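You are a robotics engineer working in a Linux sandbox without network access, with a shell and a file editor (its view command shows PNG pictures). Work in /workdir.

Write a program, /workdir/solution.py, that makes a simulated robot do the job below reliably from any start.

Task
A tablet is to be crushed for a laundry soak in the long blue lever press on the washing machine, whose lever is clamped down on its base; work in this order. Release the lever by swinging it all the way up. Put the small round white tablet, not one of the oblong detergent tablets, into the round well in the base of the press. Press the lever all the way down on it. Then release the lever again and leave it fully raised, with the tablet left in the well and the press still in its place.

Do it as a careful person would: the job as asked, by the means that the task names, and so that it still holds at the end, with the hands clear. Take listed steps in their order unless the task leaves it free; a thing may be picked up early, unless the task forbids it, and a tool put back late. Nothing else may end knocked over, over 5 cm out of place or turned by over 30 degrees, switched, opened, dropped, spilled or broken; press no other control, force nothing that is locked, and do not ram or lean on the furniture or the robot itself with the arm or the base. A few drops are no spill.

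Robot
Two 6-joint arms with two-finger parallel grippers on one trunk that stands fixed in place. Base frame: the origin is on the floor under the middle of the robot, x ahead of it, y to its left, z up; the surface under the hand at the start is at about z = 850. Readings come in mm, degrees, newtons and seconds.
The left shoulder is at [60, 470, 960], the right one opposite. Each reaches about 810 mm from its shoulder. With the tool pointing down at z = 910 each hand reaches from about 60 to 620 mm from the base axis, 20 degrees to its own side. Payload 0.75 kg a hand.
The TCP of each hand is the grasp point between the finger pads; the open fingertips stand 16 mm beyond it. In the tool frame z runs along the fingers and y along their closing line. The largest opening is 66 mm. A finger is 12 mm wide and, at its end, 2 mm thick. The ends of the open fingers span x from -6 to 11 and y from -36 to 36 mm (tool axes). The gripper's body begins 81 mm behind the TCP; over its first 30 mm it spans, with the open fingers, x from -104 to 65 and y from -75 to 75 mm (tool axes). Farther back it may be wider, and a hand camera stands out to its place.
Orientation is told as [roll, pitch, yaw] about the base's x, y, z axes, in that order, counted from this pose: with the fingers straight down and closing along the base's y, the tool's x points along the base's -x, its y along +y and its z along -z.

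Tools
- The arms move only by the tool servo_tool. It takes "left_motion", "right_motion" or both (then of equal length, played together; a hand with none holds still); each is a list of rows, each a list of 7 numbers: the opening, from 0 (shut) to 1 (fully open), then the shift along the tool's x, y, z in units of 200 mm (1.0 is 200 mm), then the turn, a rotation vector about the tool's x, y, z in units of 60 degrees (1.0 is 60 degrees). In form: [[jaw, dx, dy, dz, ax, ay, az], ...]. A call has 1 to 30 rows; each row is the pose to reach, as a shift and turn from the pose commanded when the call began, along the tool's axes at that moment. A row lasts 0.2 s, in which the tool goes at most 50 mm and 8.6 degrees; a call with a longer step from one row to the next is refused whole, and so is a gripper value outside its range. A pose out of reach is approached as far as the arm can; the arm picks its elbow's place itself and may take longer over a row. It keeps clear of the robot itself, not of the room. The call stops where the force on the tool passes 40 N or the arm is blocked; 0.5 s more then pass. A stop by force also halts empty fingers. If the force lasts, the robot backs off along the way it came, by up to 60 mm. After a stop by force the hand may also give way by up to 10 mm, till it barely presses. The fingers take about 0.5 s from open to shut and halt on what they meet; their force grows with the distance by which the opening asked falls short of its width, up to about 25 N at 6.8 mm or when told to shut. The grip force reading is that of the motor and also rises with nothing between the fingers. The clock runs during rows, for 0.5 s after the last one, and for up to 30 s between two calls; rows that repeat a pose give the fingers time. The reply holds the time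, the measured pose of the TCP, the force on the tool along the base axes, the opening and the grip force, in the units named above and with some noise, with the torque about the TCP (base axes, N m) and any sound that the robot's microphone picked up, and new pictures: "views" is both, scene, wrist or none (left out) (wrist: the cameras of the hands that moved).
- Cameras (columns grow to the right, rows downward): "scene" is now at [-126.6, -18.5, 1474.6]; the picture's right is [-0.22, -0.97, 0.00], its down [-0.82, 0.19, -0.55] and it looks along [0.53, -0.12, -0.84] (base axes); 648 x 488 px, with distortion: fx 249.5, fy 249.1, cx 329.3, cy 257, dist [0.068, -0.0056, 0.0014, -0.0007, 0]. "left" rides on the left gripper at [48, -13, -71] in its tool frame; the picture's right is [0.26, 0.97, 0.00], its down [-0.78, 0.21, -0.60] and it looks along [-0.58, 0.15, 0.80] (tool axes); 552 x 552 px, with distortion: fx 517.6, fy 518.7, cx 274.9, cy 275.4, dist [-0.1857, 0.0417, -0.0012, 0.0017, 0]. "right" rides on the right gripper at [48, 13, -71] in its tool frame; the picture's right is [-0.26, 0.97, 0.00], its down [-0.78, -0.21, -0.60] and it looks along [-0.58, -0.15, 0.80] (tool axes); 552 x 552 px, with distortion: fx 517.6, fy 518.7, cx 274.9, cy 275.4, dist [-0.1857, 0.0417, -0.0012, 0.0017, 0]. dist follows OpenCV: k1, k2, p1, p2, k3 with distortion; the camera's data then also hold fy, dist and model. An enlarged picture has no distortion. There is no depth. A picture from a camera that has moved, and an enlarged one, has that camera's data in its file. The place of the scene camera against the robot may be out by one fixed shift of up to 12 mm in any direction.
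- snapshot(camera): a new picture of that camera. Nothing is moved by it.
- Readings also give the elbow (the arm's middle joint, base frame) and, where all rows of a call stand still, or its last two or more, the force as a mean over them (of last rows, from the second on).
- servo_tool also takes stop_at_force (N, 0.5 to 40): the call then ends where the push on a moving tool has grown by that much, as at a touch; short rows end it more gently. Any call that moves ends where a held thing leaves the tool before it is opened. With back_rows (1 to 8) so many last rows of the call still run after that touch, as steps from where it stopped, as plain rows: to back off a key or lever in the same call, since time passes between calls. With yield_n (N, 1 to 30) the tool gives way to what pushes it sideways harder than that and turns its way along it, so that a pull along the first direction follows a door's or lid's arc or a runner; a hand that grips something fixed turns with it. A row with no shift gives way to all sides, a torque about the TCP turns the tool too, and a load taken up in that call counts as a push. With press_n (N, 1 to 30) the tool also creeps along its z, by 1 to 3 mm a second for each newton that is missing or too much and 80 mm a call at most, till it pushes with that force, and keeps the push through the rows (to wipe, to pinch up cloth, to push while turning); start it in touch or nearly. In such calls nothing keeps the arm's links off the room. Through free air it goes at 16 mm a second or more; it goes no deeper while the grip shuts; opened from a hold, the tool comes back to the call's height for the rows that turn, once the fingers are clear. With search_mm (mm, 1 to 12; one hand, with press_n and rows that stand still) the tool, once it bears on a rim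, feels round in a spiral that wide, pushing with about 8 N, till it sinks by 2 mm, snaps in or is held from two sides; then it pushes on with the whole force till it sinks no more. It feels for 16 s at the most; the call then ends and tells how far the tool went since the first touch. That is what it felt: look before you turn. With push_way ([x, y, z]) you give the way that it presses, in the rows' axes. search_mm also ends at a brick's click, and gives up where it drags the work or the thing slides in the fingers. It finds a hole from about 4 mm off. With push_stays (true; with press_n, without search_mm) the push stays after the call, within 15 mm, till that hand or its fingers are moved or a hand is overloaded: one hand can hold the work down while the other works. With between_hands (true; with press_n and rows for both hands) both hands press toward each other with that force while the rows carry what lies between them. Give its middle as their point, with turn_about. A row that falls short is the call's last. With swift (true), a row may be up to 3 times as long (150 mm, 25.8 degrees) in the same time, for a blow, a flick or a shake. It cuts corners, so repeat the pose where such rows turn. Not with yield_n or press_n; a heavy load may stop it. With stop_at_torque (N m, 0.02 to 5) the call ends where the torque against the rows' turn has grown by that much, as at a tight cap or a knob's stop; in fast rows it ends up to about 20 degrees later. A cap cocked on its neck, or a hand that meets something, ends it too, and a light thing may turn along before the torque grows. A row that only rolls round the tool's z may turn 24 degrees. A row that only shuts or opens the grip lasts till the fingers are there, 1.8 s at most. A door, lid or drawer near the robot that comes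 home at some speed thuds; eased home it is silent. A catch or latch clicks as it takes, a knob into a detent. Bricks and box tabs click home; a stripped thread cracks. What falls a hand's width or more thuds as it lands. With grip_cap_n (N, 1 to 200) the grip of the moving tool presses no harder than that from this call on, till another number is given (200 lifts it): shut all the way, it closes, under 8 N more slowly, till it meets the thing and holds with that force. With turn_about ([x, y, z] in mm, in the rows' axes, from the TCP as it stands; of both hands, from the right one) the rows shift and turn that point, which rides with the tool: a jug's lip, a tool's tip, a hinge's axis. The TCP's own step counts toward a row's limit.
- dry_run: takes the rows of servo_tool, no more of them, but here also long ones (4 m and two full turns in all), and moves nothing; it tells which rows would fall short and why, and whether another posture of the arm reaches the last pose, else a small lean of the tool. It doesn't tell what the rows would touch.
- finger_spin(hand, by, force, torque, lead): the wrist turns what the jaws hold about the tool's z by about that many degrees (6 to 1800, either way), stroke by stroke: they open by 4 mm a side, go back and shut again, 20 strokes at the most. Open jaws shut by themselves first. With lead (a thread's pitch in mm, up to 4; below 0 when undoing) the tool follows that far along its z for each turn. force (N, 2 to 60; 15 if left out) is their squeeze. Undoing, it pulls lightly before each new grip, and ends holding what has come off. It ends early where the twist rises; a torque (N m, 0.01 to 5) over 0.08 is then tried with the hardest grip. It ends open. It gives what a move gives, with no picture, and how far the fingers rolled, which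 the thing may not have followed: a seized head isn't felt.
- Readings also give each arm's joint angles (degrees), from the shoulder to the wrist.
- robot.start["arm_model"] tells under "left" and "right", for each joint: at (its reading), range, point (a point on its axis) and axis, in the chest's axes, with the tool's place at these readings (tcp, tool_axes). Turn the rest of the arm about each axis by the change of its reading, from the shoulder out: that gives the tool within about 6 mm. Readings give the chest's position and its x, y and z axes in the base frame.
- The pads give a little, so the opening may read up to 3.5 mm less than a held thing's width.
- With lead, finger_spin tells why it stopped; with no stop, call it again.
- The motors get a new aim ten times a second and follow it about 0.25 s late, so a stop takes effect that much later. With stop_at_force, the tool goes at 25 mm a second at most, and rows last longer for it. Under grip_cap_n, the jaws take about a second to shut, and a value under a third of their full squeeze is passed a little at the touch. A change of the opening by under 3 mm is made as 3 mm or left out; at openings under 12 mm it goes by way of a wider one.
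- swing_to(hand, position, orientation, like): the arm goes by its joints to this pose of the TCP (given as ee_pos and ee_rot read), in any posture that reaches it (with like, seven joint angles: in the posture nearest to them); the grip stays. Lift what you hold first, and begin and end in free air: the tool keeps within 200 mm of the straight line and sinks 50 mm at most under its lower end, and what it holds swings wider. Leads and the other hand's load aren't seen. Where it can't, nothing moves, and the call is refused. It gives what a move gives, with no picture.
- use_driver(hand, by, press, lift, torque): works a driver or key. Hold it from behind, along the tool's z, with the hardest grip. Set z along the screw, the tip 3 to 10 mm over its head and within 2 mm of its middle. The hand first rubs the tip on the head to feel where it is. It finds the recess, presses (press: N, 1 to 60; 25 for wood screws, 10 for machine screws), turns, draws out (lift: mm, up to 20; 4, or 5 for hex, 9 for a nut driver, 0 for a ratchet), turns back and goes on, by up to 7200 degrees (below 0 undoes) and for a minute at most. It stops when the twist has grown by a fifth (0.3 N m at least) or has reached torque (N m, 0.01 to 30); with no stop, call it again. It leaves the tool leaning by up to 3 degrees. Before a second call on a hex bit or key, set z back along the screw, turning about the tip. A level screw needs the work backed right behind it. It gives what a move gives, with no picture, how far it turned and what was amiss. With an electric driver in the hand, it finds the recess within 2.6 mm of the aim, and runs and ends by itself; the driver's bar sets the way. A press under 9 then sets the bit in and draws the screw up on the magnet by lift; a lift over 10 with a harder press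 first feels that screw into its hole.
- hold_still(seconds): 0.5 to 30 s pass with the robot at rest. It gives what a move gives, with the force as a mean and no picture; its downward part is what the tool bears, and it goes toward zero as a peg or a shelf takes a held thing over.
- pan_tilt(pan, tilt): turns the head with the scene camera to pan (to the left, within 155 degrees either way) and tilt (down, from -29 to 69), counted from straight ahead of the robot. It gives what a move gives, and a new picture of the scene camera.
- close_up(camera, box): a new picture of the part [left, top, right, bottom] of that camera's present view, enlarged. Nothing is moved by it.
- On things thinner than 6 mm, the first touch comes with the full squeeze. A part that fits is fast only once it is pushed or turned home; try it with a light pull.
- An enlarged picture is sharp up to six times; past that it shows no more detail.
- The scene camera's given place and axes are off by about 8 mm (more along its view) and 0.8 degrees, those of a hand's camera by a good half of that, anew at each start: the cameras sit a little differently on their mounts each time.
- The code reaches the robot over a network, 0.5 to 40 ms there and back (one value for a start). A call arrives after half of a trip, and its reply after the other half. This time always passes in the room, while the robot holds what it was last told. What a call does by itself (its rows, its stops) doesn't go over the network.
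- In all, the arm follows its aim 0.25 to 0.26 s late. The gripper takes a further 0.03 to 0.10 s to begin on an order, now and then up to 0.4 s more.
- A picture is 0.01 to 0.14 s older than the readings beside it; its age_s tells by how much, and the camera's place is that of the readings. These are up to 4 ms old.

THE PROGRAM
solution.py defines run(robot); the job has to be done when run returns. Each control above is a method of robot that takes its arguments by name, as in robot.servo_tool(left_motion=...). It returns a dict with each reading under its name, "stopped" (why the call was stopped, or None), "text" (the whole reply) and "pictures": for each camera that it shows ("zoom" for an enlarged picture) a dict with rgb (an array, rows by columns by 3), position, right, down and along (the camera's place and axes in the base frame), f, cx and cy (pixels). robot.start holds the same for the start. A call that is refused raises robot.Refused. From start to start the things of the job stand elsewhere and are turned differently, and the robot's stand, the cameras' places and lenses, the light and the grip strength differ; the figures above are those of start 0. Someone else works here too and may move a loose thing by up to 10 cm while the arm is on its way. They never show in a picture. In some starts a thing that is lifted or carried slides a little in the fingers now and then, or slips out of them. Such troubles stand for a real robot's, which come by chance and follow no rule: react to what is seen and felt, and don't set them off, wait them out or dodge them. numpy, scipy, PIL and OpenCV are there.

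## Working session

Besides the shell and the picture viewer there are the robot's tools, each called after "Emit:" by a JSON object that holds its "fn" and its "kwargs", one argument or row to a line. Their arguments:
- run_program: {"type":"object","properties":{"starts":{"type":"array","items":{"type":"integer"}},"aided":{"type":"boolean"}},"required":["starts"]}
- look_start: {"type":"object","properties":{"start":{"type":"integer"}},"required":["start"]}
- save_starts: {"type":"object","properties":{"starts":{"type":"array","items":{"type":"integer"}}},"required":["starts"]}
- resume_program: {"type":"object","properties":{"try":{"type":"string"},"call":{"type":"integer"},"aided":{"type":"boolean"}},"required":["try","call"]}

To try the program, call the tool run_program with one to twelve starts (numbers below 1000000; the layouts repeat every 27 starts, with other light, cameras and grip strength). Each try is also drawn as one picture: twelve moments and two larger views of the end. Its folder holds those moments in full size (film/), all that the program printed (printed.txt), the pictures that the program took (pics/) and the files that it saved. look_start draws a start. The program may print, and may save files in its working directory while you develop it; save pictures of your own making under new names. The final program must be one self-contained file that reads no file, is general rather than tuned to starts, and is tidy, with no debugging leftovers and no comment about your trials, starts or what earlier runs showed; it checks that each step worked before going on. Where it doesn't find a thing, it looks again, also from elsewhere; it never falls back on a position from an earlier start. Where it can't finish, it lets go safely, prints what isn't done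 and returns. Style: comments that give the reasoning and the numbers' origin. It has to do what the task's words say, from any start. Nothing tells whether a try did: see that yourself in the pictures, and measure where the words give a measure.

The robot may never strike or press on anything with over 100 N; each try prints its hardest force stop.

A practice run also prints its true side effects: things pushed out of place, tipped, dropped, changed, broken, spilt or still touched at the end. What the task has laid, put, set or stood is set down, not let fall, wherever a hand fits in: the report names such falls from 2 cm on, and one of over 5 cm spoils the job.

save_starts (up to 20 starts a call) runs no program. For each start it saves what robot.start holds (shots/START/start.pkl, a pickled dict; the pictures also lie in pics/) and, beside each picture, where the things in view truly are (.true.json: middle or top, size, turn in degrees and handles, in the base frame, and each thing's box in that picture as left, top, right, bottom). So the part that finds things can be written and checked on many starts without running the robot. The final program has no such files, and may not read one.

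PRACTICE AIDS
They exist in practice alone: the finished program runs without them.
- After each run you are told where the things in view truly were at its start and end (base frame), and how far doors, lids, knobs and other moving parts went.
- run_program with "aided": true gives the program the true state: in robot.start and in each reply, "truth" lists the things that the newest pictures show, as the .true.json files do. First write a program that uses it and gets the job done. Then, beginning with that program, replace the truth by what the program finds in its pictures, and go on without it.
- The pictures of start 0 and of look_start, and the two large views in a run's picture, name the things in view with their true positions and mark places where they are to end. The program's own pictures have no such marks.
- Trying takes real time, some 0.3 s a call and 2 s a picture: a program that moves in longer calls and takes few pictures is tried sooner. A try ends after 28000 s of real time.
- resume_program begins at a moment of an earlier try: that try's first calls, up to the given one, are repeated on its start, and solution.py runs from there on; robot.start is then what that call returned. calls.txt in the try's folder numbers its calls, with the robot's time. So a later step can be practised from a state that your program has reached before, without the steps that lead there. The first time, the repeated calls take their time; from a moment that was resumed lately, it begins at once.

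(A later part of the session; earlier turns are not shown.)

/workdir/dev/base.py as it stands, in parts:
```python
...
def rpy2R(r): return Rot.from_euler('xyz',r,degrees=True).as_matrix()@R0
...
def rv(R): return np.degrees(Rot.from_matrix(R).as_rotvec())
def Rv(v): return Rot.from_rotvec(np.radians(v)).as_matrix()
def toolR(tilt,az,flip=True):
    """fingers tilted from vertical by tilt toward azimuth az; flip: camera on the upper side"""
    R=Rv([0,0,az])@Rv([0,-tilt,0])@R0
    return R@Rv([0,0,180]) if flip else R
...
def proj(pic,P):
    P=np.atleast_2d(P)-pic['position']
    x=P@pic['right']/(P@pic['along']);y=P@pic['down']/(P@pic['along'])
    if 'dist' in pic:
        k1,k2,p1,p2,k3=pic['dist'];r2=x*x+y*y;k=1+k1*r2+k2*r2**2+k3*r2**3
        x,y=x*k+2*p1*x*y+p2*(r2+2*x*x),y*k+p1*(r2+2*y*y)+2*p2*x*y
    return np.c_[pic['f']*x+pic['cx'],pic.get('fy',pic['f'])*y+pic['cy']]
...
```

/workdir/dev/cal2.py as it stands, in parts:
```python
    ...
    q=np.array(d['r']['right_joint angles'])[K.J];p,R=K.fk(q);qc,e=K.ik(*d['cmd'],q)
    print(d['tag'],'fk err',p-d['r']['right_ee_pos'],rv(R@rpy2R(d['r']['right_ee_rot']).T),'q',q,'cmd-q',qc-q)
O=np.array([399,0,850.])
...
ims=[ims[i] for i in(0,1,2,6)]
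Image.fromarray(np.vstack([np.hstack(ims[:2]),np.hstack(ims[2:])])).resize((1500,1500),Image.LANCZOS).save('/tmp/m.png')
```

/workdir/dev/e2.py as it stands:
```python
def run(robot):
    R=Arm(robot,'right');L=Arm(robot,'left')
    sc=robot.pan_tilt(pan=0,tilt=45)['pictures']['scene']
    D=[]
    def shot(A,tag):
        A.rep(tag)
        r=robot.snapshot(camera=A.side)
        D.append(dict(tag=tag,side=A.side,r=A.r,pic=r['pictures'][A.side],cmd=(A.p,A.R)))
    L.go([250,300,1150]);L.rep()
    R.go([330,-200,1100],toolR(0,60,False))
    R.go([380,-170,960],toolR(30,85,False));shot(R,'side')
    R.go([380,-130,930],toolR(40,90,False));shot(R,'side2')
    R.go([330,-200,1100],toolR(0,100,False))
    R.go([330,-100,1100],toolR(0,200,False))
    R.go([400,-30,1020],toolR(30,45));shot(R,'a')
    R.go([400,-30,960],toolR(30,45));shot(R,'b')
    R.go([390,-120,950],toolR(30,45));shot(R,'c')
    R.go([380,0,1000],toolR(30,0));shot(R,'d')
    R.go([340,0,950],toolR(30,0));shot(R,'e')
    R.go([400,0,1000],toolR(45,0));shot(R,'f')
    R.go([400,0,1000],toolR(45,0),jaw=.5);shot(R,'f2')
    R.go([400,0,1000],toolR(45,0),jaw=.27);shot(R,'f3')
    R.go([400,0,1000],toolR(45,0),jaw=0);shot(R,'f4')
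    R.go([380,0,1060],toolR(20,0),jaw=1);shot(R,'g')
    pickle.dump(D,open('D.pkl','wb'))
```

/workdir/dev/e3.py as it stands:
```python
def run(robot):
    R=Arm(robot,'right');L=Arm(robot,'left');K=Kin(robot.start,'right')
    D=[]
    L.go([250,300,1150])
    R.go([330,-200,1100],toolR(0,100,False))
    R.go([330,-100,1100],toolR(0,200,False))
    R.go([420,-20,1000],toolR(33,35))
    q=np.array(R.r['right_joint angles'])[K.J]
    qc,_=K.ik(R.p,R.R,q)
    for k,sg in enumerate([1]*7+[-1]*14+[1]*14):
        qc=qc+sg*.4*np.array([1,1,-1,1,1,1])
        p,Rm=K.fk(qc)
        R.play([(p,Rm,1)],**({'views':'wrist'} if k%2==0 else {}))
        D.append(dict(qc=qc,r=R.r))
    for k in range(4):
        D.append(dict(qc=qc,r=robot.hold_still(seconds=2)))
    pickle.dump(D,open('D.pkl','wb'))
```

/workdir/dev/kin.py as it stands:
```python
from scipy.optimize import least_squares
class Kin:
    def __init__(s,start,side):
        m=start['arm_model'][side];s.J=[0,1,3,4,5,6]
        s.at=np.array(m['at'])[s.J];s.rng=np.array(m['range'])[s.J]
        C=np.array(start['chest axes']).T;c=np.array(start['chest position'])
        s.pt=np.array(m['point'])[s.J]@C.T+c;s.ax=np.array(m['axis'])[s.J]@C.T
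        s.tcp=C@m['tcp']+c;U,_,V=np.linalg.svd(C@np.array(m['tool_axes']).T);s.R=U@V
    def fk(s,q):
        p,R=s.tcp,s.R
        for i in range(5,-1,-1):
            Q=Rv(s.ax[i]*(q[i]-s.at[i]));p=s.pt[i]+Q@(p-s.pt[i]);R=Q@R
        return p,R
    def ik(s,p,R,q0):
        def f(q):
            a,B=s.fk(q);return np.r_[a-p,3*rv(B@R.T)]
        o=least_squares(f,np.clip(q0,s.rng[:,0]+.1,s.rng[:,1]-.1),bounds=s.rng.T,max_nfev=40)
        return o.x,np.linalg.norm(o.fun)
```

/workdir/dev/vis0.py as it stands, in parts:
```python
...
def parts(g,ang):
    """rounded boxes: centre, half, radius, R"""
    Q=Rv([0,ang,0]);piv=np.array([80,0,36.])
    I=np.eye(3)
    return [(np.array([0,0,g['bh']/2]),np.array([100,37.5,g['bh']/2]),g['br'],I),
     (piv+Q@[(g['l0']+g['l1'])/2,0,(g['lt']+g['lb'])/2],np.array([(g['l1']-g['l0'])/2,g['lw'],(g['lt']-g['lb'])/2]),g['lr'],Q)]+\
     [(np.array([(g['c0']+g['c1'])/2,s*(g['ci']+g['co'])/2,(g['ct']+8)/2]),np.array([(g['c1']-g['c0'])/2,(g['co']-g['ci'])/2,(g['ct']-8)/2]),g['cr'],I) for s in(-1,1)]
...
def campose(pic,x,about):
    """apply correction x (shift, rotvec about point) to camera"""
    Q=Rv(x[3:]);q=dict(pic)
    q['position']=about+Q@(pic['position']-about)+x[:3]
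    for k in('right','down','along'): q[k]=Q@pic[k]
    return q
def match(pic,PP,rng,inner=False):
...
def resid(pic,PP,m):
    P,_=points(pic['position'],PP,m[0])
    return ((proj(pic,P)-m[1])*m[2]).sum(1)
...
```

Emit:
{"fn": "run_program", "kwargs": {
  "starts": [0,4]
}}

```text
start 0: the program ran to its end; ended at 48 s after 43 calls; force stops 0; side effects: none; picture: runs/007_start0/film.png
truly, at the start (base frame, mm): crusher lever middle [396.0, 0.0, 885.0], turned to 0.0 degrees (shut -100.0, open 0.0); tablet middle [389.0, -120.0, 879.0], turned 90.0 degrees; pill crusher top [429.0, 0.0, 863.0], turned -90.0 degrees; gall soap bar middle [389.0, -120.0, 863.0], turned 90.0 degrees; button middle [409.0, 100.0, 852.0], turned 90.0 degrees; pill crusher middle [399.0, 0.0, 872.0], turned -90.0 degrees; sponge middle [500.0, -280.0, 866.0]; washing machine program dial middle [299.0, -65.0, 776.0], turned to -0.0 degrees (shut 0.0, open 315.0); washing machine power button middle [307.0, -220.0, 760.0], slid to -0.0 (shut 0.0, open 2.0); washing machine soap drawer middle [390.0, 116.0, 770.0], slid to 0.0 (shut 0.0, open 200.0); bottle cap middle [659.0, 20.0, 1063.0], turned -90.0 degrees; dosing cup middle [559.0, 140.0, 880.0], turned 90.0 degrees; washing machine start button middle [307.0, -325.0, 760.0], slid to -0.0 (shut 0.0, open 2.0); tumble dryer start button middle [287.0, 305.0, 760.0], slid to -0.0 (shut 0.0, open 2.0)
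truly, at the end (base frame, mm): crusher lever middle [396.0, 0.0, 885.0], turned to 0.0 degrees (shut -100.0, open 0.0); tablet middle [389.0, -120.0, 879.0], turned 90.0 degrees; pill crusher top [429.0, 0.0, 863.0], turned -90.0 degrees; pill crusher middle [399.0, 0.0, 872.0], turned -90.0 degrees; button middle [409.0, 100.0, 852.0], turned 90.0 degrees; gall soap bar middle [389.0, -120.0, 863.0], turned 90.0 degrees; dosing cup middle [559.0, 140.0, 880.0], turned 90.0 degrees; washing machine program dial middle [299.0, -65.0, 776.0], turned to -0.0 degrees (shut 0.0, open 315.0); washing machine soap drawer middle [390.0, 116.0, 770.0], slid to 0.0 (shut 0.0, open 200.0); laundry liquid bottle middle [659.0, 20.0, 959.0], turned -90.0 degrees; bottle cap middle [659.0, 20.0, 1063.0], turned -90.0 degrees; sponge middle [500.0, -280.0, 866.0]; cleaning cloth middle [468.0, 402.0, 853.0], its own corners [[579.0, 288.0, 854.0], [584.0, 505.0, 853.0], [364.0, 512.0, 854.0], [359.0, 294.0, 853.0]], 100% lying open; tumble dryer start button middle [287.0, 305.0, 760.0], slid to -0.0 (shut 0.0, open 2.0); tumble dryer power button middle [287.0, 410.0, 760.0], slid to -0.0 (shut 0.0, open 2.0); washer tap middle [833.0, 0.0, 1020.0], turned to 90.0 degrees (shut 0.0, open 90.0)
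truly, parts that move: crusher lever turns from -100 (shut) to 0 (open) degrees: 0 at the start, 0 to 0 on the way, 0 at the end; washing machine program dial turns from 0 (shut) to 315 (open) degrees: -0 at the start, -0 to -0 on the way, -0 at the end; washing machine power button slides from 0 (shut) to 2 (open) mm: -0 at the start, -0 to -0 on the way, -0 at the end; washing machine soap drawer slides from 0 (shut) to 200 (open) mm: 0 at the start, 0 to 0 on the way, 0 at the end; washing machine start button slides from 0 (shut) to 2 (open) mm: -0 at the start, -0 to -0 on the way, -0 at the end; tumble dryer start button slides from 0 (shut) to 2 (open) mm: -0 at the start, -0 to -0 on the way, -0 at the end; tumble dryer power button slides from 0 (shut) to 2 (open) mm: -0 at the start, -0 to -0 on the way, -0 at the end; washer tap turns from 0 (shut) to 90 (open) degrees: 90 at the start, 90 to 90 on the way, 90 at the end

start 4: the program ran to its end; ended at 48 s after 43 calls; force stops 0; side effects: none; picture: runs/007_start4/film.png
truly, at the start (base frame, mm): crusher lever middle [388.0, 0.0, 885.0], turned to 0.0 degrees (shut -100.0, open 0.0); tablet middle [381.0, -120.0, 879.0], turned 90.0 degrees; pill crusher top [421.0, 0.0, 863.0], turned -90.0 degrees; gall soap bar middle [381.0, -120.0, 863.0], turned 90.0 degrees; button middle [401.0, 100.0, 852.0], turned 90.0 degrees; pill crusher middle [391.0, 0.0, 872.0], turned -90.0 degrees; sponge middle [500.0, -280.0, 866.0]; bottle cap middle [651.0, 20.0, 1063.0], turned -90.0 degrees; washing machine program dial middle [299.0, -65.0, 776.0], turned to -0.0 degrees (shut 0.0, open 315.0); dosing cup middle [551.0, 140.0, 880.0], turned 90.0 degrees; washing machine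 power button middle [307.0, -220.0, 760.0], slid to -0.0 (shut 0.0, open 2.0); washing machine soap drawer middle [390.0, 116.0, 770.0], slid to 0.0 (shut 0.0, open 200.0); washing machine start button middle [307.0, -325.0, 760.0], slid to -0.0 (shut 0.0, open 2.0); laundry liquid bottle middle [651.0, 20.0, 959.0], turned -90.0 degrees
truly, at the end (base frame, mm): crusher lever middle [388.0, 0.0, 885.0], turned to 0.0 degrees (shut -100.0, open 0.0); tablet middle [381.0, -120.0, 879.0], turned 90.0 degrees; pill crusher top [421.0, 0.0, 863.0], turned -90.0 degrees; pill crusher middle [391.0, 0.0, 872.0], turned -90.0 degrees; button middle [401.0, 100.0, 852.0], turned 90.0 degrees; gall soap bar middle [381.0, -120.0, 863.0], turned 90.0 degrees; dosing cup middle [551.0, 140.0, 880.0], turned 90.0 degrees; washing machine program dial middle [299.0, -65.0, 776.0], turned to -0.0 degrees (shut 0.0, open 315.0); washing machine soap drawer middle [390.0, 116.0, 770.0], slid to 0.0 (shut 0.0, open 200.0); laundry liquid bottle middle [651.0, 20.0, 959.0], turned -90.0 degrees; bottle cap middle [651.0, 20.0, 1063.0], turned -90.0 degrees; sponge middle [500.0, -280.0, 866.0]; tablet tub middle [671.0, -200.0, 872.0], turned 90.0 degrees; cleaning cloth middle [468.0, 402.0, 853.0], its own corners [[579.0, 288.0, 854.0], [584.0, 505.0, 853.0], [364.0, 512.0, 854.0], [359.0, 294.0, 853.0]], 100% lying open; tumble dryer start button middle [287.0, 305.0, 760.0], slid to -0.0 (shut 0.0, open 2.0); tumble dryer power button middle [287.0, 410.0, 760.0], slid to -0.0 (shut 0.0, open 2.0)
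truly, parts that move: crusher lever turns from -100 (shut) to 0 (open) degrees: 0 at the start, 0 to 0 on the way, 0 at the end; washing machine program dial turns from 0 (shut) to 315 (open) degrees: -0 at the start, -0 to -0 on the way, -0 at the end; washing machine power button slides from 0 (shut) to 2 (open) mm: -0 at the start, -0 to -0 on the way, -0 at the end; washing machine soap drawer slides from 0 (shut) to 200 (open) mm: 0 at the start, 0 to 0 on the way, 0 at the end; washing machine start button slides from 0 (shut) to 2 (open) mm: -0 at the start, -0 to -0 on the way, -0 at the end; tumble dryer start button slides from 0 (shut) to 2 (open) mm: -0 at the start, -0 to -0 on the way, -0 at the end; tumble dryer power button slides from 0 (shut) to 2 (open) mm: -0 at the start, -0 to -0 on the way, -0 at the end
```

```bash
cd /workdir/dev; cat > an3.py <<'E'
exec(open('base.py').read());exec(open('vis0.py').read());exec(open('kin.py').read())
import matplotlib;matplotlib.use('Agg');import matplotlib.pyplot as plt
np.set_printoptions(precision=1,suppress=True,linewidth=160)
g,_=pickle.load(open('V3.pkl','rb'))
fig,ax=plt.subplots(4,4,figsize=(16,11));ax=ax.ravel()
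for s,O in((0,[399,0,850]),(4,[391,0,850])):
    D=pickle.load(open(f'../runs/007_start{s}/D.pkl','rb'));st=pickle.load(open(f'../shots/{s}/start.pkl','rb'));K=Kin(st,'right')
    qc=np.array([d['qc'] for d in D]);q=np.array([np.array(d['r']['right_joint angles'])[K.J] for d in D])
    for j in range(6):
        ax[j].plot(qc[:,j]-qc[0,j],q[:,j]-qc[0,j],'.-');ax[j].set_title(f'j{j+1}');ax[j].plot([-3,3],[-3,3],'k:')
    F=np.array([d['r']['right_wrist_force'] for d in D]);ax[6+s//4].plot(F)
    X=[];x=np.array([1,0,5,0,-1,-3.]);ii=[]
    for i,d in enumerate(D):
        if 'right' not in d['r'].get('pictures',{}): continue
        pic=dict(d['r']['pictures']['right']);pic['position']=pic['position']-O;tcp=np.array(d['r']['right_ee_pos'])-O
        PP=parts(g,0)
        for rng in((40,25,15,8,4) if not X else (8,4,3)):
            m=match(campose(pic,x,tcp),PP,rng)
            x=least_squares(lambda x:np.r_[resid(campose(pic,x,tcp),PP,m),x/[10,10,10,3,3,3]*rng/10],x,loss='soft_l1',f_scale=rng/8).x
        X.append(x);ii.append(i)
    X=np.array(X)
    for j in range(6): ax[8+j].plot(ii,X[:,j],'.-');ax[8+j].set_title('err '+'xyzabc'[j])
    ax[14+s//4].plot(np.array([d['r']['right_ee_pos'] for d in D])-D[0]['r']['right_ee_pos'])
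plt.tight_layout();plt.savefig('/tmp/m.png',dpi=90)
E
python3 an3.py
```

```text
Traceback (most recent call last):
  File "/workdir/dev/an3.py", line 2, in <module>
    import matplotlib;matplotlib.use('Agg');import matplotlib.pyplot as plt
    ^^^^^^^^^^^^^^^^^
ModuleNotFoundError: No module named 'matplotlib'
```

View /tmp/m.png

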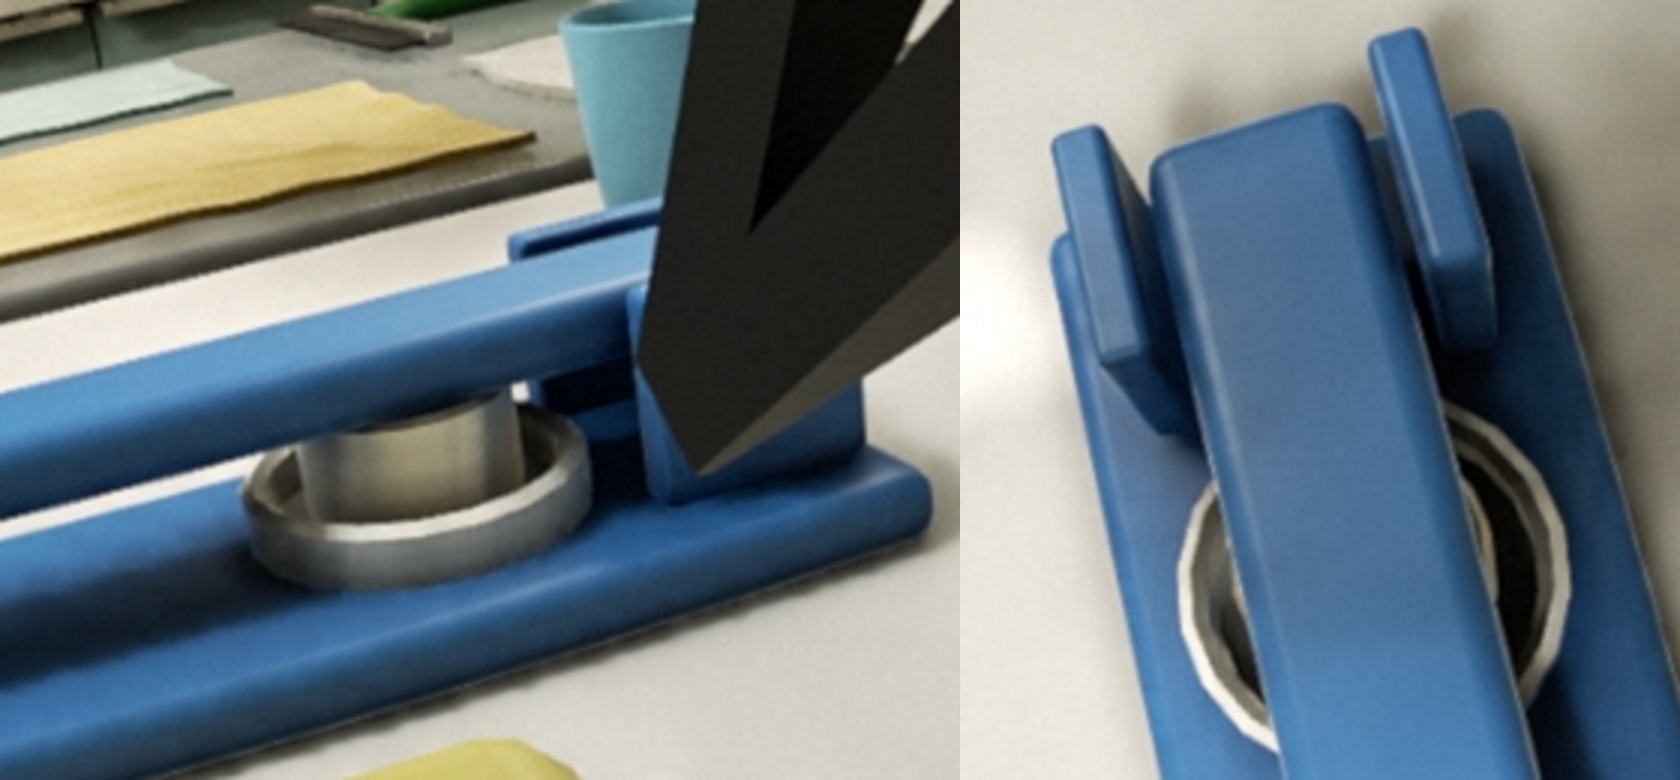

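```bash
cd /workdir/dev; cat > an3.py <<'E'
exec(open('base.py').read());exec(open('vis0.py').read());exec(open('kin.py').read())
np.set_printoptions(precision=1,suppress=True,linewidth=160)
g,_=pickle.load(open('V3.pkl','rb'))
for s,O in((0,[399,0,850]),(4,[391,0,850])):
    D=pickle.load(open(f'../runs/007_start{s}/D.pkl','rb'));st=pickle.load(open(f'../shots/{s}/start.pkl','rb'));K=Kin(st,'right')
    x=np.array([1,0,5,0,-1,-3.])
    for i,d in enumerate(D):
        q=np.array(d['r']['right_joint angles'])[K.J];t=''
        if 'right' in d['r'].get('pictures',{}):
            pic=dict(d['r']['pictures']['right']);pic['position']=pic['position']-O;tcp=np.array(d['r']['right_ee_pos'])-O
            PP=parts(g,0)
            for rng in((40,25,15,8,4) if not i else (8,4,3)):
                m=match(campose(pic,x,tcp),PP,rng)
                x=least_squares(lambda x:np.r_[resid(campose(pic,x,tcp),PP,m),x/[10,10,10,3,3,3]*rng/10],x,loss='soft_l1',f_scale=rng/8).x
            t=x
        elif s==4: continue
        print(i,d['qc']-q,np.array(d['r']['right_ee_pos'])-D[0]['r']['right_ee_pos'],np.round(d['r']['right_wrist_force']).astype(int),t)
E
python3 an3.py
```

```text
0 [ 0.1  0.8 -0.5  0.2  0.1 -0.1] [0. 0. 0.] [-10 -16  -5] [ 2.1 -1.2  4.1  0.2 -0.4 -2.7]
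1 [ 0.   0.8 -0.7  0.5  0.  -0.3] [-4.2  3.2 -3. ] [-10 -16  -5] 
2 [ 0.1  0.8 -0.7  0.2  0.1  0. ] [-7.2  6.  -4.8] [-10 -17  -4] [ 2.4 -1.2  3.5 -0.2 -0.4 -2.8]
3 [ 0.2  0.8 -0.7  0.1  0.2  0.2] [-10.8   9.8  -6.3] [-11 -16  -4] 
4 [ 0.2  0.8 -0.3  0.  -0.4  0.4] [-14.6  12.5  -8.2] [-10 -17  -5] [ 3.3 -1.5  3.5 -0.2 -0.2 -2.8]
5 [ 0.1  0.8 -0.6 -0.1 -0.1  0.3] [-19.2  16.4 -10.6] [-10 -17  -4] 
6 [ 0.1  0.8 -0.8  0.2  0.3  0.2] [-22.5  19.6 -13.4] [ -9 -17  -4] [ 4.7 -0.7  3.8 -0.5  0.1 -2.7]
7 [-0.2  0.3 -0.2 -0.3 -0.2  0. ] [-21.3  19.5 -13.2] [ -9 -12  -3] 
8 [-0.4 -0.1  0.2  0.1 -0.5 -0.4] [-17.9  17.9 -12.5] [2 6 4] [ 4.1 -0.9  3.9 -0.3  0.1 -2.8]
9 [-0.2 -0.5  0.3 -0.3 -0.3 -0.4] [-12.7  14.7 -14.1] [ 5 10  5] 
10 [-0.2 -0.9 -0.  -0.2 -0.2 -0.1] [ -9.5  11.4 -17.2] [ 7 10  1] [ 2.4 -0.5  3.1 -0.1 -0.1 -2.8]
11 [-0.4 -1.2  0.3  0.1 -0.4 -0.4] [ -5.8   9.1 -17.1] [10 16  3] 
12 [-0.4 -1.6  0.7 -0.1 -0.7 -0.4] [ -1.8   5.9 -16.8] [ 8 14  2] [ 1.7 -0.4  3.4 -0.2 -0.4 -2.8]
13 [-0.4 -2.   0.5  0.1 -0.4 -0.6] [  2.2   2.7 -19. ] [13 20  0] 
14 [-0.2 -2.   0.6 -0.1 -0.7 -0.1] [  6.2  -1.2 -17. ] [13 19  2] [ 2.1 -1.4  2.8  0.2 -0.2 -2.8]
15 [-0.2 -1.8  0.3 -0.2 -0.3 -0.3] [ 10.   -5.3 -14.4] [12 19  1] 
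16 [-0.2 -1.9  0.5 -0.1 -0.6 -0.4] [ 13.2  -8.7 -11.8] [12 20  1] [ 2.5 -0.6  2.7 -0.1 -0.1 -2.7]
17 [-0.2 -1.9  0.5 -0.4 -0.7  0.1] [ 16.4 -11.9  -9.5] [11 17  1] 
18 [-0.2 -2.   0.8 -0.4 -0.9 -0.1] [ 19.6 -15.1  -7.7] [11 17  1] [ 0.4 -1.1  3.4  0.2 -0.8 -2.7]
19 [-0.2 -1.8  0.5 -0.4 -0.6 -0.4] [ 22.8 -18.6  -4.9] [14 18  2] 
20 [-0.3 -1.9  0.4 -0.3 -0.6 -0.1] [ 25.5 -22.4  -3.9] [13 19  1] [ 0.  -0.9  3.1  0.1 -0.8 -2.8]
21 [ 0.1 -1.4 -0.   0.1 -0.2  0.3] [ 25.2 -22.1  -3.7] [ 4  5 -3] 
22 [ 0.  -1.  -0.4  0.3 -0.1  0.2] [ 20.7 -19.1  -3.8] [-2 -4 -7] [ 0.7 -1.7  3.6  0.1 -1.  -2.8]
23 [ 0.  -0.6 -0.6  0.4  0.1 -0.5] [ 16.9 -16.1  -3.3] [-4 -6 -5] 
24 [ 0.1 -0.2 -0.2  0.1 -0.2 -0.1] [ 14.2 -12.7   0.8] [ -7 -10  -6] [ 2.4 -1.2  3.  -0.1 -0.2 -2.8]
25 [ 0.   0.2 -0.3  0.2 -0.1  0. ] [10.2 -9.4  2. ] [ -9 -13  -5] 
26 [ 0.   0.6 -0.6  0.4  0.1 -0.1] [ 6.8 -6.5  2.2] [-10 -14  -4] [ 1.5 -2.   2.6  0.3 -0.7 -2.8]
27 [ 0.1  0.6 -0.4  0.1 -0.2  0. ] [ 3.6 -3.3  1.6] [-11 -15  -4] 
28 [ 0.   0.8 -0.7  0.4  0.2 -0.2] [-0.6  0.5  0.2] [ -9 -13  -3] [ 2.1 -2.   3.6  0.1 -0.5 -2.8]
29 [ 0.   0.5 -0.3  0.3 -0.2  0.1] [-3.8  4.2 -2.9] [-10 -17  -3] 
30 [ 0.   0.7 -0.5  0.2  0.   0.2] [-7.8  7.1 -4.6] [-10 -16  -3] [ 2.6 -1.4  3.3 -0.2 -0.4 -2.8]
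31 [ 0.2  0.7 -0.5 -0.1  0.2  0.5] [-10.7  10.   -6.7] [-11 -16  -4] 
32 [ 0.1  0.6 -0.1  0.2 -0.5  0. ] [-14.3  13.   -8.5] [-10 -17  -4] [ 3.1 -1.6  3.6 -0.1 -0.3 -2.8]
33 [ 0.1  0.5 -0.1  0.1 -0.3  0.2] [-17.9  16.9 -10.9] [-10 -16  -4] 
34 [ 0.2  0.7 -0.5  0.   0.1  0.2] [-21.7  19.8 -13.3] [ -9 -17  -3] [ 4.6 -0.7  4.4 -0.5 -0.  -2.7]
35 [ 0.2  0.6 -0.4  0.   0.   0.2] [-21.7  20.3 -13.2] [ -8 -12  -2] 
36 [ 0.1  0.6 -0.3 -0.1  0.   0.2] [-21.8  20.7 -13. ] [ -7 -12  -2] 
37 [ 0.1  0.5 -0.2 -0.1  0.   0.2] [-21.8  21.  -13. ] [ -6 -10  -2] 
38 [ 0.1  0.5 -0.2 -0.1  0.   0.2] [-21.8  21.2 -13.1] [-4 -9  0] 
0 [ 0.2  0.5 -0.1  0.2  0.1  0.1] [0. 0. 0.] [-3 -7  1] [-7.7  3.8 14.3  0.1 -3.   2.9]
2 [ 0.2  0.8 -0.8 -0.1  0.4  0.5] [-8.4  4.8 -6.3] [ -9 -16  -4] [-7.7  3.9 14.2  0.1 -3.3  2.9]
4 [-0.   0.6 -0.5  0.5  0.3 -0.1] [-15.8  13.  -10.4] [ -9 -15  -4] [-6.6  4.3 14.   0.1 -2.9  3. ]
6 [ 0.1  0.4 -0.2  0.5 -0.   0.2] [-22.5  19.3 -14.4] [-11 -17  -5] [-6.   4.1 13.7  0.1 -2.9  3. ]
8 [-0.2 -0.4  0.5  0.1 -0.6 -0.2] [-16.8  15.8 -15. ] [5 9 5] [-6.6  4.5 14.1  0.1 -2.9  3. ]
10 [-0.2 -1.2  0.6 -0.2 -0.6 -0. ] [ -9.5  10.4 -18.4] [ 9 16  4] [-7.1  4.6 14.3  0.  -3.1  3. ]
12 [-0.2 -1.9  0.2  0.2 -0.3 -0.6] [ -2.3   3.4 -22.4] [13 20  3] [-6.9  4.7 14.6  0.1 -3.1  3. ]
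14 [-0.2 -2.1  0.7 -0.3 -0.9 -0.1] [  4.6  -3.2 -17.8] [12 19  1] [-7.2  4.3 14.4  0.1 -2.9  3. ]
16 [-0.1 -2.   0.7 -0.1 -0.8 -0. ] [ 12.5 -10.5 -12.2] [12 18  2] [-9.5  4.  14.5  0.2 -3.3  3. ]
18 [-0.1 -2.   0.6 -0.2 -0.6  0.1] [ 19.2 -17.1  -7.9] [12 19  2] [-9.   3.4 14.5  0.3 -3.2  3. ]
20 [-0.2 -1.9  0.7  0.1 -0.7 -0.4] [ 26.2 -24.4  -2.7] [13 18  2] [-9.   4.8 14.6 -0.4 -3.1  3. ]
22 [ 0.2 -1.  -0.2  0.4  0.1 -0.1] [ 21.3 -20.2  -2.7] [ 1  0 -3] [-9.1  4.  14.7 -0.1 -3.2  3. ]
24 [-0.  -0.2 -0.2  0.4  0.1 -0. ] [ 13.  -13.2   0.7] [ -8 -12  -6] [-8.3  3.5 14.6  0.1 -3.   3. ]
26 [ 0.2  0.5 -0.3  0.2  0.1  0.4] [ 6.6 -7.5  2.9] [-11 -15  -5] [-9.3  3.3 14.5  0.2 -3.4  2.9]
28 [ 0.1  0.3  0.   0.4 -0.3  0.1] [-0.4 -0.6 -1.6] [-10 -15  -3] [-7.6  3.9 14.2  0.  -3.   2.9]
30 [ 0.3  0.6 -0.4 -0.1  0.2  0.6] [-7.1  5.2 -5.7] [-10 -16  -5] [-7.7  4.2 14.5  0.  -3.3  2.9]
32 [ 0.2  0.6 -0.3  0.  -0.   0.1] [-15.6  12.5 -10.1] [-10 -16  -4] [-6.8  4.2 14.1  0.1 -3.   3. ]
34 [ 0.2  0.7 -0.5  0.3  0.1  0.3] [-22.6  17.8 -14.3] [-10 -17  -4] [-6.1  4.5 13.8  0.2 -2.9  3. ]
```

```bash
cd /workdir/dev; cat > reach.py <<'E'
exec(open('base.py').read());exec(open('kin.py').read())
np.set_printoptions(precision=0,suppress=True,linewidth=160)
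st=pickle.load(open('../shots/0/start.pkl','rb'));KK={s:Kin(st,s) for s in('left','right')}
for px,py,side in((463,0,'right'),(570,3,'right'),(520,25,'right'),(555,-50,'right'),(463,0,'left')):
  K=KK[side];print(px,py,side)
  for r in(165,130):
    q=np.array([64,34,55,-27,77,-112.]) if side=='right' else np.array([64,34,55,27,77,-112.])
    for th,ts in((0,(10,25,40)),(50,(45,60,75)),(100,(60,75,90))):
        s=''
        for t in ts:
            p=np.array([px-r*np.cos(np.radians(th)),py,887+r*np.sin(np.radians(th))])
            q,e=K.ik(p,toolR(t,0),q);s+=f' t{t} {q} {"" if e<1 else "X%d"%e}'
        print(' ',r,th,s)
# stiffness from logged data
D=pickle.load(open('../runs/007_start0/D.pkl','rb'));K=KK['right'];T=[];Dq=[]
for d in D:
    q=np.array(d['r']['right_joint angles'])[K.J];p,R=K.fk(q)
    J=np.array([np.r_[(K.fk(q+.01*e)[0]-p)/1000,np.radians(rv(K.fk(q+.01*e)[1]@R.T))]/np.radians(.01) for e in np.eye(6)])
    T.append(J@np.r_[d['r']['right_wrist_force'],d['r']['right_wrist_torque']]);Dq.append(d['qc']-q)
T=np.array(T);Dq=np.array(Dq)
for j in range(6):
    c=np.polyfit(Dq[:,j],T[:,j],1);print(j,'Nm/deg %.2f off %.2f res %.2f'%(*c,np.std(np.polyval(c,Dq[:,j])-T[:,j])),'range %.2f %.2f'%(T[:,j].min(),T[:,j].max()))
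E
python3 reach.py
```

```text
463 0 right
  165 0  t10 [  67.   36.   70.  -10.   70. -110.]  t25 [ 72.  33.  78. -27.  63. -97.]  t40 [ 77.  34.  84. -46.  61. -81.] 
  165 50  t45 [ 72.  29.  68. -45.  72. -98.]  t60 [ 75.  29.  77. -63.  70. -83.]  t75 [ 78.  31.  82. -81.  73. -69.] 
  165 100  t60 [  61.   39.   51.  -57.   65. -105.]  t75 [ 63.  38.  63. -79.  61. -86.]  t90 [ 64.  41.  69. -99.  65. -69.] 
  130 0  t10 [  63.   39.   65.   -9.   72. -114.]  t25 [  68.   36.   74.  -26.   63. -101.]  t40 [ 73.  35.  81. -45.  60. -85.] 
  130 50  t45 [ 69.  32.  69. -46.  68. -97.]  t60 [ 73.  32.  77. -65.  66. -81.]  t75 [ 75.  34.  82. -83.  70. -67.] 
  130 100  t60 [ 62.  39.  58. -60.  62. -98.]  t75 [ 64.  40.  67. -82.  61. -79.]  t90 [  64.   43.   71. -101.   67.  -63.] 
570 3 right
  165 0  t10 [  57.   50.   45.   -9.   80. -122.]  t25 [  61.   43.   60.  -24.   66. -111.]  t40 [ 65.  41.  71. -43.  58. -94.] 
  165 50  t45 [  61.   41.   48.  -41.   71. -112.]  t60 [ 64.  38.  62. -61.  63. -95.]  t75 [ 66.  38.  70. -82.  63. -77.] 
  165 100  t60 [  52.   61.   11.  -47.   65. -126.] X14 t75 [  54.   59.   23.  -67.   58. -109.]  t90 [ 54.  57.  39. -94.  55. -84.] 
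  130 0  t10 [  54.   58.   29.   -8.   87. -126.]  t25 [  58.   48.   52.  -23.   68. -116.]  t40 [ 62.  44.  64. -42.  58. -99.] 
  130 50  t45 [  59.   44.   47.  -41.   68. -112.]  t60 [ 62.  41.  60. -62.  60. -94.]  t75 [ 64.  42.  68. -84.  61. -75.] 
  130 100  t60 [  53.   64.   11.  -48.   66. -124.] X5 t75 [ 54.  56.  36. -73.  55. -98.]  t90 [ 55.  57.  44. -98.  56. -76.] 
520 25 right
  165 0  t10 [  62.   47.   49.   -9.   79. -116.]  t25 [  67.   43.   61.  -25.   68. -105.]  t40 [ 71.  41.  70. -44.  62. -90.] 
  165 50  t45 [  67.   40.   49.  -42.   74. -107.]  t60 [ 70.  38.  61. -61.  68. -92.]  t75 [ 72.  39.  69. -80.  69. -77.] 
  165 100  t60 [  57.   61.   11.  -50.   71. -123.] X7 t75 [  59.   54.   34.  -72.   61. -101.]  t90 [ 60.  53.  45. -95.  60. -81.] 
  130 0  t10 [  59.   53.   38.   -9.   84. -120.]  t25 [  64.   46.   55.  -24.   69. -110.]  t40 [ 68.  44.  65. -43.  62. -94.] 
  130 50  t45 [  65.   43.   49.  -43.   71. -107.]  t60 [ 68.  41.  61. -62.  65. -91.]  t75 [ 70.  42.  68. -82.  66. -74.] 
  130 100  t60 [  58.   60.   20.  -52.   69. -117.]  t75 [ 60.  53.  43. -76.  59. -93.]  t90 [ 60.  54.  49. -98.  61. -74.] 
555 -50 right
  165 0  t10 [  55.   36.   70.   -9.   68. -122.]  t25 [  60.   32.   81.  -26.   57. -108.]  t40 [ 64.  31.  89. -48.  52. -88.] 
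  165 50  t45 [  59.   27.   71.  -43.   63. -106.]  t60 [ 63.  26.  81. -65.  58. -87.]  t75 [ 65.  28.  88. -87.  61. -68.] 
  165 100  t60 [  50.   43.   45.  -52.   57. -114.]  t75 [ 52.  40.  59. -78.  51. -90.]  t90 [  52.   42.   66. -104.   55.  -68.] 
  130 0  t10 [  52.   41.   61.   -8.   72. -126.]  t25 [  56.   36.   74.  -24.   58. -113.]  t40 [ 61.  34.  84. -46.  51. -93.] 
  130 50  t45 [  57.   31.   70.  -44.   59. -106.]  t60 [ 60.  30.  80. -67.  55. -85.]  t75 [ 63.  32.  86. -89.  59. -65.] 
  130 100  t60 [  51.   42.   54.  -56.   54. -107.]  t75 [ 52.  41.  65. -83.  50. -82.]  t90 [  53.   44.   69. -107.   56.  -62.] 
463 0 left
  165 0  t10 [  67.   36.   70.  -10.   70. -110.]  t25 [ 72.  33.  78. -27.  63. -97.]  t40 [ 77.  34.  84. -46.  61. -81.] 
  165 50  t45 [ 72.  29.  68. -45.  72. -98.]  t60 [ 75.  29.  77. -63.  70. -83.]  t75 [ 78.  31.  82. -81.  73. -69.] 
  165 100  t60 [  61.   39.   51.  -57.   65. -105.]  t75 [ 63.  38.  63. -79.  61. -85.]  t90 [ 64.  41.  69. -99.  65. -69.] 
  130 0  t10 [  63.   39.   65.   -9.   72. -114.]  t25 [  68.   36.   74.  -26.   63. -101.]  t40 [ 73.  35.  81. -45.  60. -85.] 
  130 50  t45 [ 69.  32.  69. -46.  68. -97.]  t60 [ 73.  32.  77. -65.  66. -81.]  t75 [ 75.  34.  82. -83.  70. -66.] 
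  130 100  t60 [ 62.  39.  58. -60.  62. -98.]  t75 [ 64.  40.  67. -82.  61. -79.]  t90 [  64.   43.   71. -101.   67.  -63.] 
0 Nm/deg -4.36 off -0.06 res 0.56 range -1.33 1.74
1 Nm/deg 0.31 off 0.98 res 1.02 range -2.02 3.37
2 Nm/deg -8.99 off 0.27 res 1.80 range -5.41 5.87
3 Nm/deg -0.08 off 0.05 res 0.11 range -0.17 0.32
4 Nm/deg 7.62 off 2.15 res 1.92 range -3.95 3.69
5 Nm/deg -0.25 off -0.02 res 0.06 range -0.14 0.13
```

```bash
cd /workdir/dev; cat > an4.py <<'E'
exec(open('base.py').read());exec(open('vis0.py').read());exec(open('kin.py').read())
np.set_printoptions(precision=1,suppress=True,linewidth=160)
g,V=pickle.load(open('V3.pkl','rb'));V=V[:8]
D={d['tag']:d for d in pickle.load(open('../runs/006_start0/D.pkl','rb'))}
st=pickle.load(open('../shots/0/start.pkl','rb'));K=Kin(st,'right')
def pred(z,v):
    q=np.array(D[v[0]]['r']['right_joint angles'])[K.J];p,R=K.fk(q);p2,R2=K.fk(q+z[:6])
    return np.r_[p2-p+R2@z[6:9]+z[12:15],rv(R2@Rv(z[9:12])@R.T)]
for name,sig in(('joints',[1,1,1,3,3,3]+[3]*3+[.4]*3+[.5]*3),('tool',[.01]*6+[8]*3+[4]*3+[8]*3),('both',[1,1,1,3,3,3]+[8]*3+[4]*3+[8]*3)):
    f=lambda z:np.concatenate([(pred(z,v)-v[3])/[1,1,1,.5,.5,.2] for v in V]+[z/sig])
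    o=least_squares(f,np.zeros(15));print(name,o.x,o.cost)
    for v in V: print('  ',v[0],v[3]-pred(o.x,v))
E
python3 an4.py; cd /workdir; python3 - <<'E'
import pickle,numpy as np
from PIL import Image,ImageDraw
M=Image.new('RGB',(6*300,2*300))
for i,s in enumerate((1,2,7,13,16,24)):
    st=pickle.load(open(f'shots/{s}/start.pkl','rb'))
    for j,c in enumerate(('left','right')):
        M.paste(Image.fromarray(st['pictures'][c]['rgb']).resize((300,300)),(i*300,j*300))
    print({c:(p['f'],p['cx'],p['cy'],p['dist'][:2]) for c,p in st['pictures'].items()})
M.save('/tmp/m.png')
E
```

```text
joints [ 0.4  0.2 -0.7 -2.   1.3  3.7  1.3 -0.2 -0.5 -0.1  0.3  0.1 -0.  -0.1 -0. ] 11.598706099467567
   side [-0.1 -0.1  0.4 -0.2  0.5 -0.1]
   side2 [ 0.3  0.1 -1.1 -0.1  0.4  0. ]
   a [-0.1 -0.5  0.7  0.3 -0.2 -0.1]
   b [ 0.1 -0.2  0.2  0.1 -0.2  0. ]
   d [0.3 0.6 1.  0.  0.1 0.1]
   e [ 1.1  0.4  0.7 -0.2  0.3  0. ]
   f [ 0.2 -0.1  0.   0.2  0.4  0. ]
   g [-2.1 -0.5 -1.9 -0.5 -0.2  0. ]
tool [ 0.  -0.  -0.  -0.   0.   0.   3.6  0.8  2.4 -1.6  1.4  2.7 -2.2 -1.8  4. ] 84.06130098965554
   side [ 1.2  0.3 -1.1 -1.  -0.8 -0. ]
   side2 [-0.4  1.7 -2.8 -0.3 -0.5  0.5]
   a [-0.1 -2.6 -0.9 -1.1  0.7  0.3]
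   b [-0.2 -1.5 -1.7 -1.2  0.7  0.7]
   d [ 0.5  0.7  2.7  0.4 -0.4 -0.2]
   e [ 2.1  1.9  2.8  0.3 -0.4  0.1]
   f [ 0.1  1.6  2.6  0.8 -0.3  0.2]
   g [-3.3 -2.1 -1.4 -0.2 -0.3 -1.3]
both [ 0.5  0.3 -0.8 -2.   1.3  1.4  1.5 -0.2  0.1 -0.1  0.3  2.4 -0.3 -1.   0.9] 10.454248314817235
   side [-0.2  0.1  0.3 -0.2  0.4 -0.1]
   side2 [ 0.3  0.2 -1.1 -0.1  0.3  0. ]
   a [-0.1 -0.8  0.6  0.2 -0.1 -0. ]
   b [ 0.2 -0.4  0.1  0.1 -0.1  0. ]
   d [0.4 0.7 1.1 0.  0.1 0.1]
   e [ 1.2  0.5  0.8 -0.2  0.3  0. ]
   f [ 0.2 -0.   0.   0.2  0.5  0. ]
   g [-2.  -0.3 -1.7 -0.5 -0.2  0. ]
{'scene': (309.3, 329.3, 257.0, array([ 0.068 , -0.0056])), 'right': (517.6, 274.9, 275.4, array([-0.1857,  0.0417])), 'left': (517.6, 274.9, 275.4, array([-0.1857,  0.0417]))}
{'scene': (244.8, 329.3, 257.0, array([ 0.068 , -0.0056])), 'right': (517.6, 274.9, 275.4, array([-0.1857,  0.0417])), 'left': (517.6, 274.9, 275.4, array([-0.1857,  0.0417]))}
{'scene': (263.0, 329.3, 257.0, array([ 0.068 , -0.0056])), 'right': (517.6, 274.9, 275.4, array([-0.1857,  0.0417])), 'left': (517.6, 274.9, 275.4, array([-0.1857,  0.0417]))}
{'scene': (304.3, 329.3, 257.0, array([ 0.068 , -0.0056])), 'right': (517.6, 274.9, 275.4, array([-0.1857,  0.0417])), 'left': (517.6, 274.9, 275.4, array([-0.1857,  0.0417]))}
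{'scene': (347.3, 329.3, 257.0, array([ 0.068 , -0.0056])), 'right': (517.6, 274.9, 275.4, array([-0.1857,  0.0417])), 'left': (517.6, 274.9, 275.4, array([-0.1857,  0.0417]))}
{'scene': (247.1, 329.3, 257.0, array([ 0.068 , -0.0056])), 'right': (517.6, 274.9, 275.4, array([-0.1857,  0.0417])), 'left': (517.6, 274.9, 275.4, array([-0.1857,  0.0417]))}
```

View /tmp/m.png

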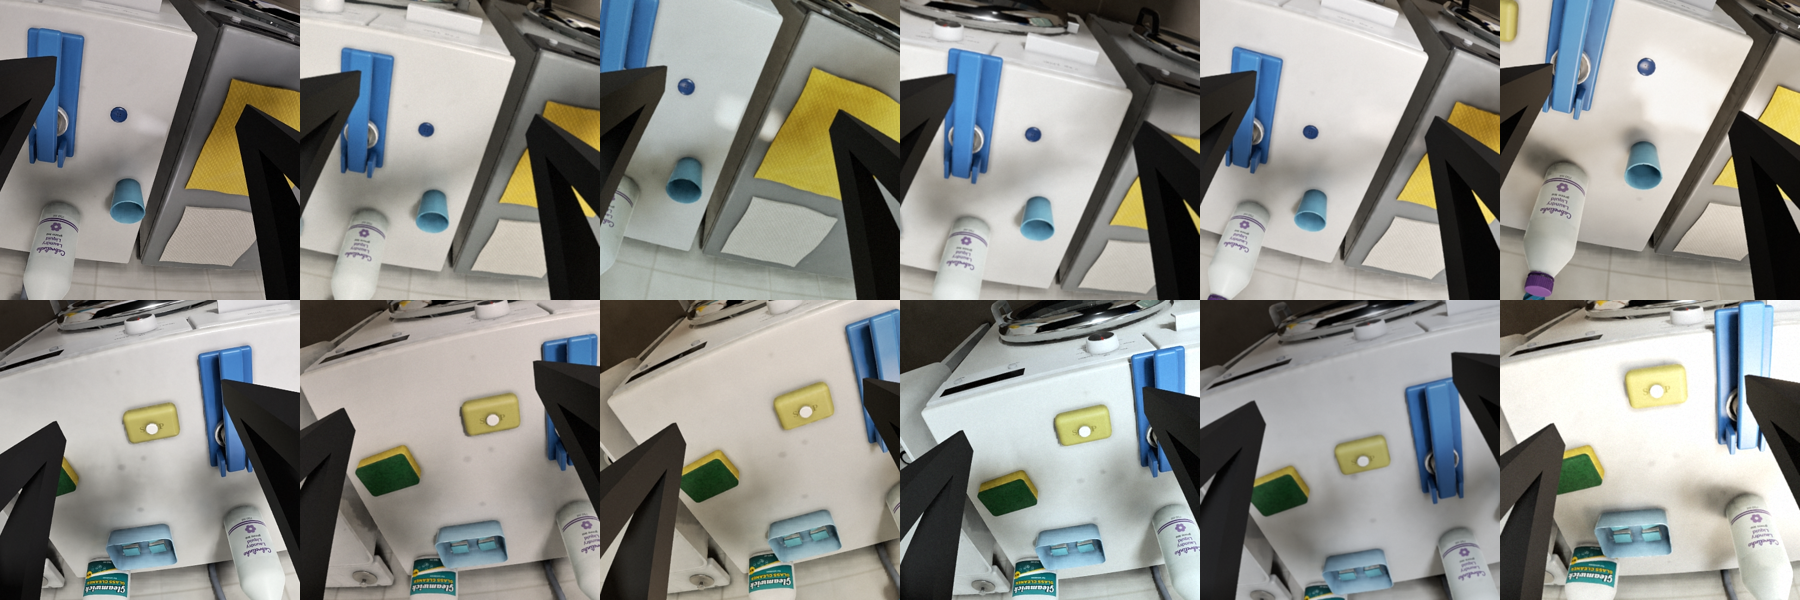

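```bash
cd /workdir/dev; cat > fing.py <<'E'
exec(open('base.py').read());exec(open('vis0.py').read())
np.set_printoptions(precision=1,suppress=True,linewidth=160)
from PIL import Image
P=[]
for s in range(27):
    st=pickle.load(open(f'../shots/{s}/start.pkl','rb'))
    for side in('left','right'):
        p=dict(st['pictures'][side]);R=rpy2R(st[side+'_ee_rot'])
        p['position']=R.T@(p['position']-st[side+'_ee_pos'])
        for k in('right','down','along'):p[k]=R.T@p[k]
        p['g']=gaussian_filter(p['rgb'].max(2).astype(float),1);p['w']=st[side+'_gripper_width'];P.append(p)
print(P[0]['position'],P[0]['right'],P[0]['down'],P[0]['along'],P[1]['position'])
def poly(m,sg,w):
    # A2 A B B2
    return np.array([[m[4],sg*(w/2+m[5]),m[1]-18],[m[0],sg*(w/2+m[7]),m[1]],[m[2],sg*w/2,m[3]],[m[6],sg*w/2,m[3]-25]])
T=[(k,t) for k,n in((0,10),(1,5),(2,10)) for t in np.linspace(.15,.85,n)]
def pts(m,w):
    A=[];Dv=[]
    for sg in(-1,1):
        V=poly(m,sg,w);A+=[V[k]+t*(V[k+1]-V[k]) for k,t in T];Dv+=[sg*(V[k+1]-V[k]) for k,t in T]
    return np.array(A),np.array(Dv)
def mt(c,m,rng):
    A,Dv=pts(m,c['w']);uv=proj(c,A);t=proj(c,A+.01*Dv)-uv;n=np.c_[-t[:,1],t[:,0]];n/=np.linalg.norm(n,axis=1)[:,None]
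    s=np.arange(-rng-4,rng+4.1);X=uv[:,None]+n[:,None]*s[:,None];b=map_coordinates(c['g'],[X[...,1],X[...,0]],order=1,cval=np.nan)
    gr=np.nan_to_num(np.gradient(b,axis=1));sc=np.where((np.roll(b,4,1)<95)&(np.roll(b,-4,1)>100),gr,0);sc[:,:4]=sc[:,-4:]=0
    i=sc.argmax(1).clip(1,len(s)-2);a=np.arange(len(i));g0,g1,g2=gr[a,i-1],gr[a,i],gr[a,i+1]
    return (sc[a,i]>8)&(g1>=g0)&(g1>=g2),uv+n*(s[i]+.5*(g0-g2)/(g0-2*g1+g2-1e-9))[:,None],n
def rs(c,m,M): return ((proj(c,pts(m,c['w'])[0])-M[1])*M[2]).sum(1)[M[0]]
m=np.array([6,16,-3,16,12,12,-9,0.]);X=np.zeros((len(P),6))
from scipy.sparse import lil_matrix
for rng in(40,25,12,6,4):
    M=[mt(campose(p,x,p['position']),m,rng) for p,x in zip(P,X)]
    def f(z):
        return np.concatenate([np.r_[rs(campose(p,x,p['position']),z[:8],Mi),x/[3,3,3,.4,.4,.4]*1.] for p,x,Mi in zip(P,z[8:].reshape(-1,6),M)])
    n=[Mi[0].sum()+6 for Mi in M];S=lil_matrix((sum(n),8+6*len(P)));S[:,:8]=1;o=0
    for i,k in enumerate(n): S[o:o+k,8+6*i:14+6*i]=1;o+=k
    z=least_squares(f,np.r_[m,X.ravel()],jac_sparsity=S,loss='soft_l1',f_scale=max(rng/6,1),max_nfev=25,x_scale='jac').x;m=z[:8];X=z[8:].reshape(-1,6)
    print(rng,m,np.median(abs(f(z))),min(n))
print(X.mean(0),X.std(0),abs(X).max(0));print(X[::2].mean(0),X[1::2].mean(0),X[1],X[9])
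print(np.array([np.percentile(abs(rs(campose(p,x,p['position']),m,Mi)),90) for p,x,Mi in zip(P,X,M)]))
ims=[]
for i in(1,4,15,48):
    p=P[i];c=campose(p,X[i],p['position']);im=p['rgb'].copy()
    for u,v in proj(c,pts(m,66)[0]): cv2.circle(im,(round(u),round(v)),1,(255,0,0),-1)
    ims.append(im[80:400])
Image.fromarray(np.vstack([np.hstack(ims[:2]),np.hstack(ims[2:])])).save('/tmp/m.png')
E
time python3 fing.py
```

```text
[ 47.8 -12.1 -70.9] [0.3 1.  0. ] [-0.8  0.2 -0.6] [-0.6  0.2  0.8] [ 48.7  12.1 -70.8]
40 [ 7.8 17.7 -2.7 16.3 11.3  4.  -7.6 -0.3] 0.7974046324448736 34
25 [ 8.1 17.5 -2.5 18.5 12.   6.  -6.9 -0.3] 0.30428259012239445 33
12 [ 8.2 17.  -2.5 17.8 12.4  5.8 -6.8 -0.3] 0.2046922140411485 33
6 [ 8.2 17.  -2.5 17.8 12.5  5.4 -6.8 -0.2] 0.15879442496313909 37
4 [ 8.2 17.  -2.5 17.7 12.5  5.4 -6.8 -0.2] 0.14967305934901426 37
[-0.   0.2 -0.4 -0.  -0.   0. ] [3.5 3.  5.  1.  0.2 0.3] [ 8.5  6.4 13.6  2.1  0.6  0.9]
[ 0.7  2.1 -1.2  0.8  0.   0.1] [-0.7 -1.7  0.3 -0.9 -0.  -0.1] [ 0.3 -1.3 -1.5 -1.4  0.1  0. ] [ 3.7  0.2 -8.6 -1.1  0.1 -0.2]
[0.5 0.4 0.5 0.6 0.4 0.7 0.8 0.4 0.6 0.5 0.4 0.6 0.4 0.5 0.4 0.4 0.4 0.3 0.8 0.5 0.4 0.5 0.5 0.8 0.4 1.3 0.6 0.8 0.4 0.4 0.4 0.6 0.3 0.5 0.3 1.5 0.9 0.5 0.4
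 0.6 0.4 0.5 0.3 0.6 0.4 0.6 1.  0.5 0.6 0.5 0.4 0.4 0.5 0.6]
real	0m27.586s
user	0m24.781s
sys	0m0.466s
```

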